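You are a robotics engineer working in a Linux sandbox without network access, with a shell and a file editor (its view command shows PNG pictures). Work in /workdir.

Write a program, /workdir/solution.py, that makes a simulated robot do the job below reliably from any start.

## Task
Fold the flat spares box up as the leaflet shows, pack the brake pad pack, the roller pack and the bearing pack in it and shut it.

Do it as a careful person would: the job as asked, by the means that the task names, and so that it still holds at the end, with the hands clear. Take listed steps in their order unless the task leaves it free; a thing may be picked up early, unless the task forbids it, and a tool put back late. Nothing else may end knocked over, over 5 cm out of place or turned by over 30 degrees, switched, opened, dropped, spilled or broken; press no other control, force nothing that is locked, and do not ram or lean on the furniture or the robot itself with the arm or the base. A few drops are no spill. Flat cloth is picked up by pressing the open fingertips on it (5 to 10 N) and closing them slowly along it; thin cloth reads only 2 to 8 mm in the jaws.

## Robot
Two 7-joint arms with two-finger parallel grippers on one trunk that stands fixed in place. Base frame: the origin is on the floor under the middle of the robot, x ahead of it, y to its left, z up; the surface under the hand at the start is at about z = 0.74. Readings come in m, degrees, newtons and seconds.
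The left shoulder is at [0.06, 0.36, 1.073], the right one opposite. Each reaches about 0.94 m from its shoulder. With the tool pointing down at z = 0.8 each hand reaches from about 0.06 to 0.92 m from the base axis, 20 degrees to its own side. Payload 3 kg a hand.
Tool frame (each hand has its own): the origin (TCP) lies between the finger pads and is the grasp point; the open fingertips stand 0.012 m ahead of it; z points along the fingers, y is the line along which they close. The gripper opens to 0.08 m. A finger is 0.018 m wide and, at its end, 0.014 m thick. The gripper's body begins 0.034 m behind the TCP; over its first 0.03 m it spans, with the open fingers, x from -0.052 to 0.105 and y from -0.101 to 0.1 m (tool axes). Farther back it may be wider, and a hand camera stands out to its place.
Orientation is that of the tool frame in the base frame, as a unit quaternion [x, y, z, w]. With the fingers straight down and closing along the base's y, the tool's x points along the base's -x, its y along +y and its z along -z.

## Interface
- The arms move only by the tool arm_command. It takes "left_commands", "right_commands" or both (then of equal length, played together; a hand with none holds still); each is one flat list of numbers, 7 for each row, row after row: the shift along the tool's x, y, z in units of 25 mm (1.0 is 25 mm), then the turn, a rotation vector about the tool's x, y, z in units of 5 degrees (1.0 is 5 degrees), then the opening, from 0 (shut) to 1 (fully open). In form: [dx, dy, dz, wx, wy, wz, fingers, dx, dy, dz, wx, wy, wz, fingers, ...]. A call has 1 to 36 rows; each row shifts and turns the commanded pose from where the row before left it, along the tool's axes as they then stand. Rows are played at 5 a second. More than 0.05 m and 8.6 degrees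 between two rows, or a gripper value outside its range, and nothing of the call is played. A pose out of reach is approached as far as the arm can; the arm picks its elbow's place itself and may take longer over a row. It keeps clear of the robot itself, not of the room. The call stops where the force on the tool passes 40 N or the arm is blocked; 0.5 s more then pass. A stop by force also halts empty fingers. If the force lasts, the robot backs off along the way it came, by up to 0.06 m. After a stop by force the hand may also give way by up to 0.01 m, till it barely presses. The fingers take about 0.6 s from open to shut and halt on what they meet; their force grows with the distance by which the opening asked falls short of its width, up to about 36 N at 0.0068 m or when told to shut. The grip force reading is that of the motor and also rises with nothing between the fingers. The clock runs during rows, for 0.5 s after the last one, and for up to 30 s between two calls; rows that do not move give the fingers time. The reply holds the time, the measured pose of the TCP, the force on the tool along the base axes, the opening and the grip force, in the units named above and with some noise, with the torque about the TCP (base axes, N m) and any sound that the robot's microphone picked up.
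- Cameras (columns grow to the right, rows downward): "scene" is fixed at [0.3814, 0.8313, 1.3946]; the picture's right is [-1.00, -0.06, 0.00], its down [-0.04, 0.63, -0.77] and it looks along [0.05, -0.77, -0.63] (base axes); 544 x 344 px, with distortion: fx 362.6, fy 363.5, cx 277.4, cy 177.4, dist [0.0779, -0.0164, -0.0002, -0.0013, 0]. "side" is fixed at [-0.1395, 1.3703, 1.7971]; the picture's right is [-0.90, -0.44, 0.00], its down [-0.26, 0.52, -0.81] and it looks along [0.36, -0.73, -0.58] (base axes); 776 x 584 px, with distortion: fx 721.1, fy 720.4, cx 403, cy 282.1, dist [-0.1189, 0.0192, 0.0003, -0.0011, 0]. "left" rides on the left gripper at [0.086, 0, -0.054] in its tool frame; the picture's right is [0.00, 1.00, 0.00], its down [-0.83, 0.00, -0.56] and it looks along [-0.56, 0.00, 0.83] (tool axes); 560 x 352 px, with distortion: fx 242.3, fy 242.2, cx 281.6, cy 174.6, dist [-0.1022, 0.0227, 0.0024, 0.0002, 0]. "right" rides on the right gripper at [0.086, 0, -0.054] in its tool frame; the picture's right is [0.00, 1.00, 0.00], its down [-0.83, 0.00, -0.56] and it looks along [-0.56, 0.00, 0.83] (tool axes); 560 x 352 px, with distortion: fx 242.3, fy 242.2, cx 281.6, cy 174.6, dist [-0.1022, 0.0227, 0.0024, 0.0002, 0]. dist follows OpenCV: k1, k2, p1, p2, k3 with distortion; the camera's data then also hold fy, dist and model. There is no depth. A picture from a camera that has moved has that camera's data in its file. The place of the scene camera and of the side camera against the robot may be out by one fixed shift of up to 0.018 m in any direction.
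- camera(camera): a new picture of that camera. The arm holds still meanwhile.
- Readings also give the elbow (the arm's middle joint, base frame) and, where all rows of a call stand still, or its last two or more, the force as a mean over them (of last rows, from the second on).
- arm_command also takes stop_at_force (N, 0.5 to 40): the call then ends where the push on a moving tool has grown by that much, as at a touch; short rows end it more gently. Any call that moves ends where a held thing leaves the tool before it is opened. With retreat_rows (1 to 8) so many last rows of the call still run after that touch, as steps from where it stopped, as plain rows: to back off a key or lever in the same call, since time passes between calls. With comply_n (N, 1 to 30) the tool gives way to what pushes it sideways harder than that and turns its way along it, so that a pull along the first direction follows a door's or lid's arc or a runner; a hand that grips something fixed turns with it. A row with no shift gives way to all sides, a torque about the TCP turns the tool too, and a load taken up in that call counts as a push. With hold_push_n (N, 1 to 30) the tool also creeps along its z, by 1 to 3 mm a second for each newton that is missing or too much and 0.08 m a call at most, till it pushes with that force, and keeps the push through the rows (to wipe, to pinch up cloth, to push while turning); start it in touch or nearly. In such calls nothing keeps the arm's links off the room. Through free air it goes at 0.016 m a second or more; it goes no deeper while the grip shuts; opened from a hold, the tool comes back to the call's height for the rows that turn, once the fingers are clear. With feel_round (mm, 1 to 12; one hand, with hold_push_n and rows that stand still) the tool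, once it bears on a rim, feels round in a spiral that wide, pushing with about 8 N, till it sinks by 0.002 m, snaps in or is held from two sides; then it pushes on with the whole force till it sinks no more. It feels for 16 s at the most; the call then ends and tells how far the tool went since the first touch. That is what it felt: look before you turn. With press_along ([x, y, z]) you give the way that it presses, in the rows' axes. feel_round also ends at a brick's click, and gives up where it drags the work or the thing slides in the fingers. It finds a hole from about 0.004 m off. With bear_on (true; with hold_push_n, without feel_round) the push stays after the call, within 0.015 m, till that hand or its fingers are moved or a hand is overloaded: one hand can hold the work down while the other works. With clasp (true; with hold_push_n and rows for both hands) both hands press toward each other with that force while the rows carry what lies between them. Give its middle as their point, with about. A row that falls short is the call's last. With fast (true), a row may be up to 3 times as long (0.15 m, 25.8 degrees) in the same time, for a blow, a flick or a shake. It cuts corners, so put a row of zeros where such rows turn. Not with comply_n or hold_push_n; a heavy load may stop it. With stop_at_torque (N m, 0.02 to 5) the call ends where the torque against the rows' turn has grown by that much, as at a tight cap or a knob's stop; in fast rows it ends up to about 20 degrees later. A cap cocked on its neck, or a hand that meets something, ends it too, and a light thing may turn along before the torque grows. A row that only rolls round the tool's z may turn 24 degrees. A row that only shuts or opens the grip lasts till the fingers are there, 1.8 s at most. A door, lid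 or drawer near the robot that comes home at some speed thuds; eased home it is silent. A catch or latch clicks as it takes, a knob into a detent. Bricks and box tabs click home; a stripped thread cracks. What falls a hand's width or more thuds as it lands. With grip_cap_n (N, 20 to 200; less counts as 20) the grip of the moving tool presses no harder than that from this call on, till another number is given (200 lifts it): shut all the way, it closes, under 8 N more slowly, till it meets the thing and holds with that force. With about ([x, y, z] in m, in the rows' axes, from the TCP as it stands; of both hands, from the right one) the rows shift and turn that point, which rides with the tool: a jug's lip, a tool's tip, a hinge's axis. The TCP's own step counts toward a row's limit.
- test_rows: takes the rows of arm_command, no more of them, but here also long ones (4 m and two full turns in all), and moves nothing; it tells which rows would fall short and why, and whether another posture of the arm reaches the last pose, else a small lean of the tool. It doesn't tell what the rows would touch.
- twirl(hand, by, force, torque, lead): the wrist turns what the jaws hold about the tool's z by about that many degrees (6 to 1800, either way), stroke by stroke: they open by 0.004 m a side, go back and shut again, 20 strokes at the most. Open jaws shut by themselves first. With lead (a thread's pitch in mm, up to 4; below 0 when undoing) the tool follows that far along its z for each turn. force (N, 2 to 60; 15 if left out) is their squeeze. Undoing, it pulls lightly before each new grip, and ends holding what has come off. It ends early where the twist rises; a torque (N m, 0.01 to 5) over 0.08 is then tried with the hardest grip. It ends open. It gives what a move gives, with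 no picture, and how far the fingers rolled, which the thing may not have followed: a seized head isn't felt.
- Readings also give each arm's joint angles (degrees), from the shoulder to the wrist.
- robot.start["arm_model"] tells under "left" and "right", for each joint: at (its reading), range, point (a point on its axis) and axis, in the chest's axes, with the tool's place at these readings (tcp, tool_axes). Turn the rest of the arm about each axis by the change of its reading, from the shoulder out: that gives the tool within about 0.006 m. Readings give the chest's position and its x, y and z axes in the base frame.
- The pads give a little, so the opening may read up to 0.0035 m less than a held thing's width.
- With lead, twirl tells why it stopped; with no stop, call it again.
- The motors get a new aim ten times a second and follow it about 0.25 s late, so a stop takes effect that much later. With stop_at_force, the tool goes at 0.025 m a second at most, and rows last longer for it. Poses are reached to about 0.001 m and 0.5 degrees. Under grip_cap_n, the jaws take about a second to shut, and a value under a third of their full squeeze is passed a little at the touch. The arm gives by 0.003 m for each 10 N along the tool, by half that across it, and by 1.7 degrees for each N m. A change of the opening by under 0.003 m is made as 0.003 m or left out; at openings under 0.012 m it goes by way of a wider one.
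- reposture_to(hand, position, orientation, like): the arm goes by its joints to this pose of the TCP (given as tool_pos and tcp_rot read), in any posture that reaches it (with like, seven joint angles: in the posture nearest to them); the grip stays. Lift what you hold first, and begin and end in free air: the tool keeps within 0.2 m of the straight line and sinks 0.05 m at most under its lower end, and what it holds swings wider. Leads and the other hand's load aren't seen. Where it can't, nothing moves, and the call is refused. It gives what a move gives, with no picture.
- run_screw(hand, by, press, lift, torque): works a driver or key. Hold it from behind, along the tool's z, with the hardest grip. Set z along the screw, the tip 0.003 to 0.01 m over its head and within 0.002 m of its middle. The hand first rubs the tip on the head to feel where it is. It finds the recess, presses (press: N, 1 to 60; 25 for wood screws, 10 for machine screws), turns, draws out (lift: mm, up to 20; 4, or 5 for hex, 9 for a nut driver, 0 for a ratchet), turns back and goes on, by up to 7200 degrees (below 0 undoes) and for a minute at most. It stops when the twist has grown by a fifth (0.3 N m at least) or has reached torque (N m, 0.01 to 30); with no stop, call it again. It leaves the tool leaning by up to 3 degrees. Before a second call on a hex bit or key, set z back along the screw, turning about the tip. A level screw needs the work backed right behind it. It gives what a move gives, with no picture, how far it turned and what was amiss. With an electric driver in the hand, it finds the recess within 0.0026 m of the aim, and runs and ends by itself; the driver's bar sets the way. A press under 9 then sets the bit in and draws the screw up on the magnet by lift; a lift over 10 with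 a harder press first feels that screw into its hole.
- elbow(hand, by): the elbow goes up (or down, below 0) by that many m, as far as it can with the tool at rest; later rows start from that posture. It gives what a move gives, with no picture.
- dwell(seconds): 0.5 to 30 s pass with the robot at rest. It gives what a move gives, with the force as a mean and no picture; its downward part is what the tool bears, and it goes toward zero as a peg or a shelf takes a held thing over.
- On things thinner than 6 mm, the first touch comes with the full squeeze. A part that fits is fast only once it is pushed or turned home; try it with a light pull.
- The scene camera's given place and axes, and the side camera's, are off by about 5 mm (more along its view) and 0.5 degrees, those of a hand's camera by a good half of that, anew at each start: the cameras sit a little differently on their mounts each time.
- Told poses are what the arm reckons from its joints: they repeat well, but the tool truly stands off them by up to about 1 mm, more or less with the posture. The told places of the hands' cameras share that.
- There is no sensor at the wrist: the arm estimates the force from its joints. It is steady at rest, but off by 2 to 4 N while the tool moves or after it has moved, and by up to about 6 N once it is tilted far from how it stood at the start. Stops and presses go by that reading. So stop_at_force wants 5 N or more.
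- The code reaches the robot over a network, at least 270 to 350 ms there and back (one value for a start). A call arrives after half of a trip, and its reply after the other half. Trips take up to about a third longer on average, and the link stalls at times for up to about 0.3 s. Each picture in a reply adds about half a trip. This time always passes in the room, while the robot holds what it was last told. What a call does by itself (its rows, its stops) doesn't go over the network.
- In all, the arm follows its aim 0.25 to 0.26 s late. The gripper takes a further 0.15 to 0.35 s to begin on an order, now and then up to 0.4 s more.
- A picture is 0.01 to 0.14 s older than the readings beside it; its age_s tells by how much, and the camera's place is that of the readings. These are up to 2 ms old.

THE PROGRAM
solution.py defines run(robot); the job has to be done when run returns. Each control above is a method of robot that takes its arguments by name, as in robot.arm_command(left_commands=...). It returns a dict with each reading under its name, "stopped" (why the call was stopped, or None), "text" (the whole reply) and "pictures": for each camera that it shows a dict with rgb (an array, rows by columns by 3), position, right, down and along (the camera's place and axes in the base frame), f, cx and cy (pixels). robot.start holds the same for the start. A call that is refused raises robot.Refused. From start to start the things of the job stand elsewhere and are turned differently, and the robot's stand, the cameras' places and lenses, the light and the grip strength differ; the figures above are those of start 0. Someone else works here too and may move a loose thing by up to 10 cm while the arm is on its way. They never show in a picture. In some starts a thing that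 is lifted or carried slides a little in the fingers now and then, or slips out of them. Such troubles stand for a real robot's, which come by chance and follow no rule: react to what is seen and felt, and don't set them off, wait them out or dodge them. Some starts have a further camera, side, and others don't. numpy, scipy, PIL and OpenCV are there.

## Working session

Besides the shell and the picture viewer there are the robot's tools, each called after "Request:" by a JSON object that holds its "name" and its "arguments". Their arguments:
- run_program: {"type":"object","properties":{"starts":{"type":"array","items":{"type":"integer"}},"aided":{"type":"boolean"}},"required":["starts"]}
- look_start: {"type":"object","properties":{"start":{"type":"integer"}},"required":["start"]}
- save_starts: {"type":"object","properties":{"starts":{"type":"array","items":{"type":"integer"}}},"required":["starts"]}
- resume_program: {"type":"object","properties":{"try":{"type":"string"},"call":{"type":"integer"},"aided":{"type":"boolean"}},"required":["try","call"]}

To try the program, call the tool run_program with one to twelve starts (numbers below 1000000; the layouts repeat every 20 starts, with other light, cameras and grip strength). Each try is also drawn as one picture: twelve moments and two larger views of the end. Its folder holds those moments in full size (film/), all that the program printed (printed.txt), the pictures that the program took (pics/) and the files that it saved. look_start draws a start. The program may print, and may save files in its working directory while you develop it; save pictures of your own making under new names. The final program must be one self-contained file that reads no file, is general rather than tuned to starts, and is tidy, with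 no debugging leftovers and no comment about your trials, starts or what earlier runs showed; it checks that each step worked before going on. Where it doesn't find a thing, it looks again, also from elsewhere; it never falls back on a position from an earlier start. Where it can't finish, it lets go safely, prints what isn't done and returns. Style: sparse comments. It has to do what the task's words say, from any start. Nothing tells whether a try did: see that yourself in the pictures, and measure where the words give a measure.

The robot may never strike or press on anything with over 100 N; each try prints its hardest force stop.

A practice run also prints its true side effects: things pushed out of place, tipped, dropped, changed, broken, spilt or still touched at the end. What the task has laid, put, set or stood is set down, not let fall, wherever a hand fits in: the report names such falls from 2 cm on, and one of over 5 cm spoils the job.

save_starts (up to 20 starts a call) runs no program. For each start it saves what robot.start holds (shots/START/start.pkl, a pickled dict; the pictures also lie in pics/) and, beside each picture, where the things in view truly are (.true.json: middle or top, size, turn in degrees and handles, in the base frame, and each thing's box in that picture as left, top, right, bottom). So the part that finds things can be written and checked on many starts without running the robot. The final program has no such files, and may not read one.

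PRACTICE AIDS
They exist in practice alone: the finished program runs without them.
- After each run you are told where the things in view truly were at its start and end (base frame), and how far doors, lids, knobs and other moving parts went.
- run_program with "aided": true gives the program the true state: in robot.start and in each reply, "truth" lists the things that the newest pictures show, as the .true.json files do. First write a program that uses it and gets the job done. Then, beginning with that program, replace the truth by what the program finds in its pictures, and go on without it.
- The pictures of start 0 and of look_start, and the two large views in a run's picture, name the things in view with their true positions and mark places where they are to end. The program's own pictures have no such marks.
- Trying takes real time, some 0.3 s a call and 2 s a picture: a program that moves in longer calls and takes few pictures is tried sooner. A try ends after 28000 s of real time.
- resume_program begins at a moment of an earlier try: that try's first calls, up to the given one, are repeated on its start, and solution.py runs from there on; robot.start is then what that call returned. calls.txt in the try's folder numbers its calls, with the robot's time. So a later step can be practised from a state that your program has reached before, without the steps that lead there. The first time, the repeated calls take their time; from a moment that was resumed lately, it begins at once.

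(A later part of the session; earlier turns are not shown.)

```bash
cd /workdir && cat src/b_sight.py
```

```text
# ---------------------------------------------------------------- cameras

def block(xs, ys, zs):
    return np.array([[x, y, z] for x in xs for y in ys for z in zs], float)


def solid(points):
    """A convex body as the planes that bound it."""
    return np.unique(ConvexHull(points).equations.round(6), axis=0)


def placed(planes, T):
    return planes @ np.linalg.inv(T)


FINGER = solid(np.vstack([block((-11, 11), (-2, 15), (14,)), block((-12, 12), (-2, 28), (-22, -40))]))
PALM = solid(block((-31, 31), (-106, 106), (-31, -130)))
WRIST = [solid(block((-56, 118), (-26, 26), (-44, -110))), solid(block((-75, 75), (-75, 75), (-110, -380)))]


class View:
    """A picture from a hand's camera, in table coordinates: the base frame, lowered to the table top."""

    def __init__(self, picture, hand, tools, mount):
        self.hand, self.rgb = hand, picture['rgb'].astype(np.float32)
        self.log = np.log(self.rgb + 12)
        told = np.array([picture[k] for k in ('right', 'down', 'along')])
        self.told = 1000 * np.array(picture['position']) - TABLE * Z, told
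        self.focal, self.centre = np.array([picture['f'], picture.get('fy', picture['f'])]), [picture['cx'], picture['cy']]
        self.dist = picture.get('dist', np.zeros(5))
        self.mount(mount)
        self.hands = []
        for h, (T, gap) in tools.items():
            fingers = [placed(FINGER, T @ rigid(rot(Z, a)) @ rigid(p=gap / 2 * Y)) for a in (0, 180)]
            self.hands += fingers + [placed(part, T) for part in [PALM] + WRIST * (h != hand)]

    def mount(self, error):
        """Corrects the camera's told place by a shift and a turn in its own axes."""
        eye, axes = self.told
        self.eye, self.axes = eye + error[:3] @ axes, Rotation.from_rotvec(np.radians(error[3:])).as_matrix().T @ axes

    def project(self, points):
        """Pixels; far outside the picture for what the camera can't see."""
        local = (points - self.eye) @ self.axes.T
        depth = np.maximum(local[..., 2], 1e-3)
        x, y = np.clip(local[..., 0] / depth, -3, 3), np.clip(local[..., 1] / depth, -3, 3)
        (k1, k2, p1, p2, k3), r = self.dist, x * x + y * y
        s = 1 + r * (k1 + r * (k2 + r * k3))
        return np.stack([x * s + 2 * p1 * x * y + p2 * (r + 2 * x * x),
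                         y * s + 2 * p2 * x * y + p1 * (r + 2 * y * y)], -1) * self.focal + self.centre

    def on_plane(self, pixel, z):
        matrix = np.array([[self.focal[0], 0, self.centre[0]], [0, self.focal[1], self.centre[1]], [0, 0, 1]])
        ray = np.r_[cv2.undistortPoints(pixel[None, None], matrix, np.array(self.dist, float))[0, 0], 1] @ self.axes
        return self.eye + ray * (z - self.eye[2]) / min(ray[2], -1e-3)

    def faces(self, point):
        """Whether the camera looks down on this point, not too flatly."""
        return self.inside(self.project(point), -10) and unit(self.eye - point)[2] > 0.45

    def inside(self, pixels, margin=0):
        return ((pixels >= margin) & (pixels <= np.array(self.rgb.shape[1::-1]) - 1 - margin)).all(-1)

    def clear(self, points, bodies=()):
        """Which points are hidden neither by the hands nor by these bodies."""
        ray, seen = self.eye - points, np.ones(len(points), bool)
        start = 0.5 / np.linalg.norm(ray, axis=1)
        for planes in [*self.hands, *bodies]:
            rate = ray @ planes[:, :3].T + 1e-9
            share = -(points @ planes[:, :3].T + planes[:, 3]) / rate
            enters, leaves = np.where(rate < 0, share, 0).max(1), np.where(rate > 0, share, 1).min(1)
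            seen &= np.maximum(enters, start) > leaves
        return seen

    def sample(self, image, pixels):
        flat = pixels.reshape(len(pixels), -1, 2).astype(np.float32)
        values = cv2.remap(image, flat, None, cv2.INTER_LINEAR, borderMode=cv2.BORDER_REPLICATE)
        return values.reshape(pixels.shape[:-1] + image.shape[2:])


# ---------------------------------------------------------------- the box

def flipped(outline, sx=-1, sy=1):
    return [(sx * x, sy * y) for x, y in outline]


def symmetric(*half):
    return [*half, *flipped(half)[::-1]]


SIDE = [(91.5, -83.5), (145, -83.5), (145, 83.5), (91.5, 83.5)]
EAR = [(94.5, 83.5), (143.3, 83.5), (143.3, 122), (132.5, 142.5), (94.5, 142.5)]
WING = [(87.5, 146), (96, 147.5), (106, 153), (115, 163), (133, 196), (133, 279), (87.5, 296.5)]
# Parent, a point of the crease, its axis, and the outline in the flat blank. The angles of the base and of the back
# wall are those against the table, about the crease between them.
PANELS = {
    'base': (None, (0, 86.5), -X, symmetric((91.5, -86.5), (91.5, 86.5))),
    'far side': ('base', (91.5, 0), -Y, SIDE),
    'near side': ('base', (-91.5, 0), Y, flipped(SIDE)),
    'far back ear': ('far side', (0, 83.5), X, EAR),
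    'near back ear': ('near side', (0, 83.5), X, flipped(EAR)),
    'far front ear': ('far side', (0, -83.5), -X, flipped(EAR, 1, -1)),
    'near front ear': ('near side', (0, -83.5), -X, flipped(EAR, -1, -1)),
    'front wall': ('base', (0, -86.5), -X, symmetric((92.5, -86.5), (92.5, -139.8))),
    'wall top': ('front wall', (0, -139.8), -X, symmetric((88, -139.8), (88, -146.5))),
    'inner wall': ('wall top', (0, -146.5), -X, symmetric((88, -146.5), (86, -198.5), (68, -198.5), (66, -201.5),
                                                          (33, -201.5), (31, -198.5))),
    'back wall': (None, (0, 86.5), X, symmetric((92.5, 86.5), (92.5, 139.5))),
    'lid': ('back wall', (0, 139.5), X, symmetric((88, 139.5), (88, 303.5))),
    'far wing': ('lid', (87.5, 0), -Y, WING),
    'near wing': ('lid', (-87.5, 0), Y, flipped(WING)),
    'flap': ('lid', (0, 303.5), X, symmetric((82.5, 303.5), (71, 348.5))),
}
NAMES = list(PANELS)
PARENT = np.array([NAMES.index(p[0]) if p[0] else -1 for p in PANELS.values()])
PIVOT = np.array([[*p[1], CARD / 2] for p in PANELS.values()])
AXIS = np.array([p[2] for p in PANELS.values()])
OUTLINE = [np.array([[x, y, CARD / 2] for x, y in p[3]]) for p in PANELS.values()]
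PLATES = [solid(np.vstack([o - 0.3 * Z, o + 0.3 * Z])) for o in OUTLINE]


def carried_by():
    carries = np.eye(len(NAMES), dtype=bool)
    for i, parent in enumerate(PARENT):
        if parent >= 0:
            carries[:, i] |= carries[:, parent]
    return carries


def edge_pieces():
    """Short pieces of the cut edges and creases: panel, is a crease, middle, half length as a vector, way outward."""
    pieces = []
    for i, outline in enumerate(OUTLINE):
        for a, b in zip(outline, np.roll(outline, -1, 0)):
            on = [j for j in range(len(NAMES)) if (j == i or PARENT[j] == i)
                  and np.abs(np.cross([a - PIVOT[j], b - PIVOT[j]], AXIS[j])).max() < 0.6]
            length, out = np.linalg.norm(b - a), unit(np.cross(b - a, Z))
            if length < 8 or on not in ([], [i]) or i == 0:
                continue
            n = int(np.ceil(length / 16))
            out *= np.sign(out @ (a - outline.mean(0)))
            pieces += [(i, bool(on), a + (b - a) * (k + 0.5) / n, (b - a) * 0.42 / n, out) for k in range(n)]
    return [np.array(column) for column in zip(*pieces)]


def carried(names):
    return CARRIES[[NAMES.index(name) for name in names]].any(0)


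CARRIES = carried_by()
PANEL_OF, IS_CREASE, MIDDLE, HALF, OUTWARD = edge_pieces()


def dot(a, b):
    return (a * b).sum(-1, keepdims=True)


def units(v):
    return v / (np.linalg.norm(v, axis=-1, keepdims=True) + 1e-9)


class Box:
    """Place (x, y, z, yaw) and fold angles, fitted to the edges in pictures."""

    def __init__(self, x, y, yaw, folds=np.zeros(len(NAMES))):
        self.state = np.r_[x, y, 0, yaw, folds]
        self.doubt = self.in_sight = self.matched = None

    def copy(self, place=None):
        return Box(*(self.place() if place is None else place), self.state[4:])

    def sure(self):
        return self.matched > max(20, 0.6 * self.in_sight) and self.doubt[:2].max() < 2

    def __getitem__(self, name):
        return self.state[4 + NAMES.index(name)]

    def __setitem__(self, name, angle):
        self.state[4 + NAMES.index(name)] = angle

    def place(self):
        return self.state[[0, 1, 3]]

    def frames(self):
        turns, frames = Rotation.from_rotvec(AXIS * np.radians(self.state[4:, None])).as_matrix(), []
        root = rigid(rot(Z, self.state[3]), self.state[:3])
        for parent, R, pivot in zip(PARENT, turns, PIVOT):
            frames.append((root if parent < 0 else frames[parent]) @ rigid(R, pivot - R @ pivot))
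        return np.array(frames)

    def bodies(self):
        return [placed(plate, T) for plate, T in zip(PLATES, self.frames())]

    def outlines(self):
        return [outline @ T[:3, :3].T + T[:3, 3] for outline, T in zip(OUTLINE, self.frames())]

    def edges(self, view, panels):
        """The pieces in sight: panel, point, half length and, where the fluted face shows, half its width."""
        frames, keep = self.frames(), panels[PANEL_OF]
        panel, crease = PANEL_OF[keep], IS_CREASE[keep, None]
        R = frames[panel, :3, :3]
        point, half, out = [np.einsum('nij,nj->ni', R, v[keep]) for v in (MIDDLE, HALF, OUTWARD)]
        point += frames[panel, :3, 3]
        sight, face = units(view.eye - point), R[:, :, 2] * CARD / 2
        fluted = ~crease & (dot(out, sight) > 0)
        onward = np.einsum('nij,nj->ni', frames[np.maximum(PARENT[panel], 0), :3, :3], OUTWARD[keep])
        across, corner = units(np.cross(half, sight)), units(out - onward)
        contour = dot(out, across) * dot(onward, across) < 0
        fold = CARD / 2 * np.where(contour, across * np.sign(dot(out, across)),
                                   corner * np.where(dot(corner, sight) > 0, 1, -1.4))
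        point += np.where(crease, fold, ~fluted * face * np.sign(dot(face, sight)))
        seen = (~crease | (dot(out, onward) < cos(28)))[:, 0]
        seen &= view.inside(view.project(point + half), 3) & view.inside(view.project(point - half), 3)
        seen &= np.abs(dot(units(half), sight))[:, 0] < 0.93
        ends = np.vstack([point[seen] + half[seen], point[seen] - half[seen]])
        seen[seen] = view.clear(ends, self.bodies()).reshape(2, -1).all(0)
        return panel[seen], point[seen], half[seen], (face * fluted)[seen], crease[seen, 0]

    def measure(self, view, reach, panels=None):
        """For each piece in sight, how much it looks like an edge at each half pixel across it, and how it moves."""
        panel, point, half, width, crease = self.edges(view, np.ones(len(NAMES), bool) if panels is None else panels)
        if not len(panel):
            return None
        at, along = view.project(point), (view.project(point + half) - view.project(point - half)) / 2
        across = units(along[:, ::-1] * [1, -1])
        slope = np.hstack([dot(view.project(point + 0.1 * d) - at, across) / 0.1 for d in np.eye(3)])
        spread = np.minimum(np.round(1.8 * np.abs(dot(slope, width))).astype(int), 10)
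        steps = np.arange(-2 * reach - 16, 2 * reach + 17) / 2
        pixels = (at[:, None, None] + steps[:, None, None] * across[:, None, None]
                  + np.linspace(-1, 1, 15)[:, None] * along[:, None, None])
        patch, shown = view.sample(view.log, pixels), view.inside(pixels[:, :, 7], 1)
        rise = gaussian_filter1d(patch.mean(2), 1.5, axis=1, order=1) * 5 * shown[..., None]
        # A fluted face shows as a bar that is dark, at least in its holes.
        grey = patch.mean(3)
        dark = gaussian_filter1d(grey.mean(2) - 2 * grey.std(2), 1.5, axis=1, order=1) * 5 * shown
        middle = np.arange(16, len(steps) - 16)
        down, up = [np.maximum(0, sign * np.take_along_axis(dark, middle + sign * spread, 1)) for sign in (-1, 1)]
        bar = (down + up + np.minimum(down, up)) / 2
        strength = np.where(spread > 0, bar, np.sqrt((rise[:, middle] ** 2).mean(2)))
        return dict(panel=panel, point=point, slope=slope, crease=crease, score=strength / (strength + 0.2))

    def rates(self, view, found):
        """Pixels across each piece for a unit of each number of the state, and of the camera's mount."""
        frames, point, slope = self.frames(), found['point'], found['slope']
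        axes = np.einsum('nij,nj->ni', frames[:, :3, :3], AXIS)
        pivots = np.einsum('nij,nj->ni', frames[:, :3, :3], PIVOT) + frames[:, :3, 3]
        torque = np.radians(np.cross(point[:, None] - np.vstack([self.state[:3], view.eye, pivots]), slope[:, None]))
        folds = (torque[:, 2:] * axes).sum(2) * CARRIES.T[found['panel']]
        return np.hstack([slope, torque[:, 0, 2:], folds]), -np.hstack([slope @ view.axes.T, torque[:, 1] @ view.axes.T])

    def shift(self, views, panels, reach):
        """Tries all places within reach."""
        span = np.arange(-reach, reach + 0.1)
        tried = np.array(np.meshgrid(span, span, 0, np.arange(-reach, reach + 0.1, 2) / 4)).reshape(4, -1).T
        total = -0.002 * (tried ** 2).sum(1)
        for view in views:
            found = self.measure(view, 30, panels)
            if found:
                score = maximum_filter1d(found['score'], 3, axis=1)
                offsets = np.clip(np.round(2 * self.rates(view, found)[0][:, :4] @ tried.T), -60, 60).astype(int)
                total += np.take_along_axis(score, offsets + 60, 1).sum(0)
        self.state[:4] += tried[total.argmax()]

    def sweep(self, views, name, angles, panels):
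        """Tries these angles for one fold."""
        panels, totals = panels & CARRIES[NAMES.index(name)], []
        for self[name] in angles:
            found = [self.measure(view, 1, panels) for view in views]
            totals.append(sum((f['score'].max(1) - 0.45) @ np.where(f['crease'], 0.5, 1) for f in found if f))
        self[name] = angles[np.argmax(totals)]

    def refine(self, views, mounts, slack, reaches=(5, 4, 3, 2, 2)):
        """Least squares for the state and the cameras' mounts; slack says how far each number may be out."""
        n, prior = len(self.state), self.state.copy()
        known = block_diag(np.diag(1 / slack ** 2), mounts.known, np.diag(np.tile(1 / WOBBLE ** 2, len(views))))
        change = np.zeros(len(known))
        for reach in reaches:
            H, pull, hits = known.copy(), -known @ change, np.zeros(2)
            for k, view in enumerate(views):
                shared, own = n + 6 * HANDS.index(view.hand) + np.arange(6), n + 12 + 6 * k + np.arange(6)
                view.mount(mounts.error[shared - n] + change[shared] + change[own])
                found = self.measure(view, reach)
                if not found:
                    continue
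                offset, score = peaks(found['score'], reach)
                J = np.zeros((len(offset), len(known)))
                J[:, :n], J[:, shared] = self.rates(view, found)
                J[:, own] = J[:, shared]
                noise = (0.4 + 0.3 * (found['slope'] ** 2).sum(1)) * np.where(found['crease'], 6, 1)
                weight = np.clip(4 * score - 1.2, 0, 1) / (noise + (4 * offset / reach) ** 2 / 3)
                H += J.T * weight @ J
                pull += J.T @ (weight * offset)
                counts = np.where(found['crease'], 0.5, 1)
                hits += counts.sum(), counts @ ((score > 0.4) & (np.abs(offset) < 1.5))
            change += np.linalg.solve(H, pull)
            self.state = prior + change[:n]
        spread = np.linalg.inv(H)
        self.doubt, (self.in_sight, self.matched) = np.sqrt(np.diag(spread))[:n], hits
        return Mounts(mounts.error + change[n:n + 12], spread[n:n + 12, n:n + 12])


def peaks(score, reach):
    """The offset in pixels and the height of the best peak near the middle of each row."""
    steps, rows = np.arange(-2 * reach, 2 * reach + 1) / 2, np.arange(len(score))
    inner = score[:, 1:-1]
    tops = inner * (inner >= score[:, :-2]) * (inner >= score[:, 2:])
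    best = (tops * (1 - 0.3 * (steps[1:-1] / reach) ** 2)).argmax(1)
    a, b, c = [score[rows, best + k] for k in range(3)]
    return steps[best + 1] + np.clip(0.25 * (c - a) / np.maximum(2 * b - a - c, 1e-6), -0.25, 0.25), tops[rows, best]


WOBBLE = np.array([0.4, 0.4, 0.4, 0.1, 0.1, 0.1])


class Mounts:
    """How the two hand cameras sit, against what they tell, and how well that is known."""

    def __init__(self, error=np.zeros(12), spread=np.diag(np.tile([2, 2, 3.5, 0.3, 0.3, 0.3], 2) ** 2)):
        self.error, self.known = error, np.linalg.inv(spread)

    def __getitem__(self, hand):
        return self.error.reshape(2, 6)[HANDS.index(hand)]


def fit(box, views, mounts, loose, reach=10):
    """The box as the views show it; loose gives the angle or the range of each fold that may have changed much."""
    box, ranges = box.copy(), {name: span for name, span in loose.items() if np.size(span) == 2}
    for name in loose.keys() - ranges.keys():
        box[name] = loose[name]
    box.shift(views, ~carried(ranges), reach)
    for k, (name, (low, high)) in enumerate(ranges.items()):
        box.sweep(views, name, np.arange(low, high + 1, 1.5), ~carried(list(ranges)[k + 1:]))
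    box.refine(views, mounts, np.r_[3, 3, 0.3, 1, np.where(np.abs(box.state[4:]) < 4, 0.7, 3)])
    return box


# ---------------------------------------------------------------- the table and what lies on it

CELL, FINE = 4, 1.5
GRID = np.stack(np.meshgrid(np.arange(100, 1000, CELL), np.arange(-600, 800, CELL), [0], indexing='ij'), -1)[:, :, 0]
PATCH = FINE * np.stack(np.meshgrid(np.arange(-66, 67), np.arange(-66, 67), [0], indexing='ij'), -1)[:, :, 0]
# Size, and a test for the pack's colour in log red, green and blue.
PACKS = {
    'brake pad pack': ((80, 50, 21), lambda r, g, b: r - g > 0.52),
    'roller pack': ((68, 46, 20), lambda r, g, b: g - b > 0.68),
    'bearing pack': ((48, 48, 19), lambda r, g, b: (b - r > 0.4) & (b - g > 0.19)),
}


def cells(points):
    index = np.round((np.asarray(points)[..., :2] - GRID[0, 0, :2]) / CELL).astype(int)
    return tuple(np.moveaxis(np.clip(index, 0, np.array(GRID.shape[:2]) - 1), -1, 0))


def hue(log):
    return log[..., :2] - log[..., 1:]


def is_card(colour):
    return (np.abs(colour - [0.21, 0.35]) < [0.13, 0.17]).all(-1)


def distance(mask, cell=CELL):
    return cv2.distanceTransform(np.uint8(~mask), cv2.DIST_L2, 5) * cell


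def footprint(bodies, origin=GRID[0, 0], shape=GRID.shape[:2], cell=CELL):
    mask = np.zeros(shape, np.uint8)
    for points in bodies:
        cv2.fillConvexPoly(mask, cv2.convexHull(np.int32(16 * (points - origin)[:, 1::-1] / cell)), 1, shift=4)
    return mask > 0


def from_above(view):
    """The picture's colours laid on the table's plane, and where it shows that."""
    pixels = view.project(GRID)
    shown = view.inside(pixels, 1) & (np.linalg.norm(GRID - view.eye, axis=2) < 2.5 * view.eye[2])
    shown[shown] = view.clear(GRID[shown])
    log = view.sample(cv2.GaussianBlur(view.log, (0, 0), 1), pixels)
    return hue(log), shown & (log[..., 1] > 3.6)


def match_outline(maps, bodies, at, yaws, cell, half):
    """Slides and turns the outline of bodies(yaw), seen as if near at, over each view's map of evidence.

    Gives the best score, from -1 to 1, the yaw and the cell."""
    best = -1, 0, (0, 0)
    for yaw in yaws:
        total, weight, parts = 0, 0, bodies(yaw)
        for view, score in maps:
            shadows = [view.eye + (p - view.eye) * (at[2] - view.eye[2]) / np.minimum(p[:, 2:] - view.eye[2], -30)
                       for p in parts]
            shape = footprint(shadows, at - half * cell, (2 * half + 1,) * 2, cell)
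            rim = distance(shape, 1) <= 4
            mould = np.float32(2.0 * shape - rim) / rim.sum()
            total = total + cv2.matchTemplate(np.float32(score), np.float32(mould), cv2.TM_CCORR)
            weight = weight + cv2.matchTemplate(np.float32(score != 0), np.float32(abs(mould)), cv2.TM_CCORR)
        total /= np.maximum(weight, 0.85)
        best = max(best, (total.max(), yaw, np.unravel_index(total.argmax(), total.shape)))
    return best


def find_box(views, like, turn):
    """Roughly where a box folded like this one is, turned from it by up to turn; or None."""
    maps = [(view, np.pad(shown * np.where(is_card(colour), 1, -1), 100))
            for view, (colour, shown) in zip(views, map(from_above, views))]
    x, y, yaw = like.place()
    score, yaw, cell = match_outline(maps, lambda a: like.copy((x, y, a)).outlines(), np.array([x, y, 0]),
                                     yaw + np.arange(-turn, turn + 1, 3), CELL, 100)
    log('find_box', score, yaw, GRID[cell]) #dbg
    return like.copy((*GRID[cell][:2], yaw)) if score > 0.5 else None


class Table:
    """The table's top as far as it was seen; how far each place is from its edge, and from the leaflet."""

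    def __init__(self, views, box):
        card, maps = distance(footprint(box.outlines())), [from_above(view) for view in views]
        bare, beside = np.zeros(card.shape, bool), (card > 8) & (card < 50)
        for hand in HANDS:
            own = [m for m, view in zip(maps, views) if view.hand == hand]
            usual = np.median(np.vstack([colour[shown & beside] for colour, shown in own]), axis=0)
            for colour, shown in own:
                bare |= shown & (np.abs(colour - usual) < 0.09).all(2) & (np.abs((colour - usual).sum(2)) < 0.13)
        bare = cv2.medianBlur(np.uint8(bare | (card <= 8)), 5)
        labels = cv2.connectedComponents(bare)[1]
        self.top = footprint([GRID[(labels == labels[cells(box.state)]) & (card > 35)]])
        self.near, self.from_edge = GRID[self.top][:, 0].min(), distance(~self.top)
        _, labels, stats, _ = cv2.connectedComponentsWithStats(
            cv2.morphologyEx(np.uint8(self.top & (bare == 0)), cv2.MORPH_OPEN, np.ones((5, 5), np.uint8)))
        leaflet = (labels > 0) & (stats[labels, cv2.CC_STAT_AREA] * CELL ** 2 > 160 ** 2)
        self.from_leaflet = np.minimum(distance(leaflet), 1000) - distance(~leaflet)


class Pack:
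    """A pack as it lies: its middle, its yaw and its size along its own axes."""

    def __init__(self, name, at, yaw, size):
        self.name, self.at, self.yaw, self.size = name, np.array(at, float), yaw, np.array(size, float)

    def corners(self):
        return block(*np.outer(self.size, [-0.5, 0.5])) @ rot(Z, self.yaw).T + self.at


def sightings(view, name, z):
    """Where the patches of the pack's colour lie, if at height z, and how many pixels they have."""
    mask = np.uint8(PACKS[name][1](*cv2.split(cv2.GaussianBlur(view.log, (0, 0), 0.7))))
    _, _, stats, middles = cv2.connectedComponentsWithStats(cv2.morphologyEx(mask, cv2.MORPH_OPEN, np.ones((3, 3), np.uint8)))
    found = [(view.on_plane(middle, z), count) for middle, count in zip(middles[1:], stats[1:, cv2.CC_STAT_AREA])]
    return [(p, count) for p, count in found if 25 < count < 9000 * (view.focal[0] / np.linalg.norm(p - view.eye)) ** 2]


def evidence(view, name, points, bodies):
    """How much the picture speaks for the pack at these points: its colour does most, labels and glare less."""
    pixels = view.project(points)
    shown = view.inside(pixels, 1)
    shown[shown] = view.clear(points[shown], bodies)
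    log = view.sample(view.log, pixels)
    colour, light = hue(log), log[..., 1]
    tests = {n: test(*cv2.split(log)) for n, (_, test) in PACKS.items()}
    plain = shown & ~np.any(list(tests.values()), 0)
    card, score = plain & is_card(colour), np.where(plain, 0.7, -1)
    for ground, alike, brighter in ((card, 0.09, np.inf), (plain & ~card & (light < 5.2), 0.13, 0.3)):
        if ground.sum() > 1500:
            score[(np.abs(colour - np.median(colour[ground], 0)) < alike).all(-1)
                  & (light < np.median(light[ground]) + brighter)] = -1
    return np.where(tests[name], 1.2, score) * shown


def find_pack(name, views, area, floor=0, bodies=()):
    """The pack, lying in this area on any of its faces; or None."""
    (a, b, c), best, found, tried = PACKS[name][0], 0.55, None, []
    for spot, _ in sorted((s for view in views for s in sightings(view, name, floor + c / 2)), key=lambda s: -s[1]):
        if best > 0.7 or len(tried) == 4 or not area[cells(spot)] or any(np.linalg.norm(spot - p) < 25 for p in tried):
            continue
        tried.append(spot)
        for size, odds in (((a, b, c), 0), ((a, c, b), 0.1), ((b, c, a), 0.12)):
            at, yaw = np.r_[spot[:2], floor + size[2] / 2], 0
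            maps = [(view, evidence(view, name, at + PATCH, bodies)) for view in views if view.faces(at)]
            if not maps or best > 0.8:
                continue
            for turns in (np.arange(0, 180, 6), np.arange(-4, 5)):
                score, yaw, cell = match_outline(maps, lambda w: [Pack(name, at, w, size).corners()], at, yaw + turns, FINE, 44)
            if score - odds > best:
                best, found = score - odds, Pack(name, at + PATCH[44:, 44:][cell], yaw, size)
                found.score = score #dbg
    return found
```

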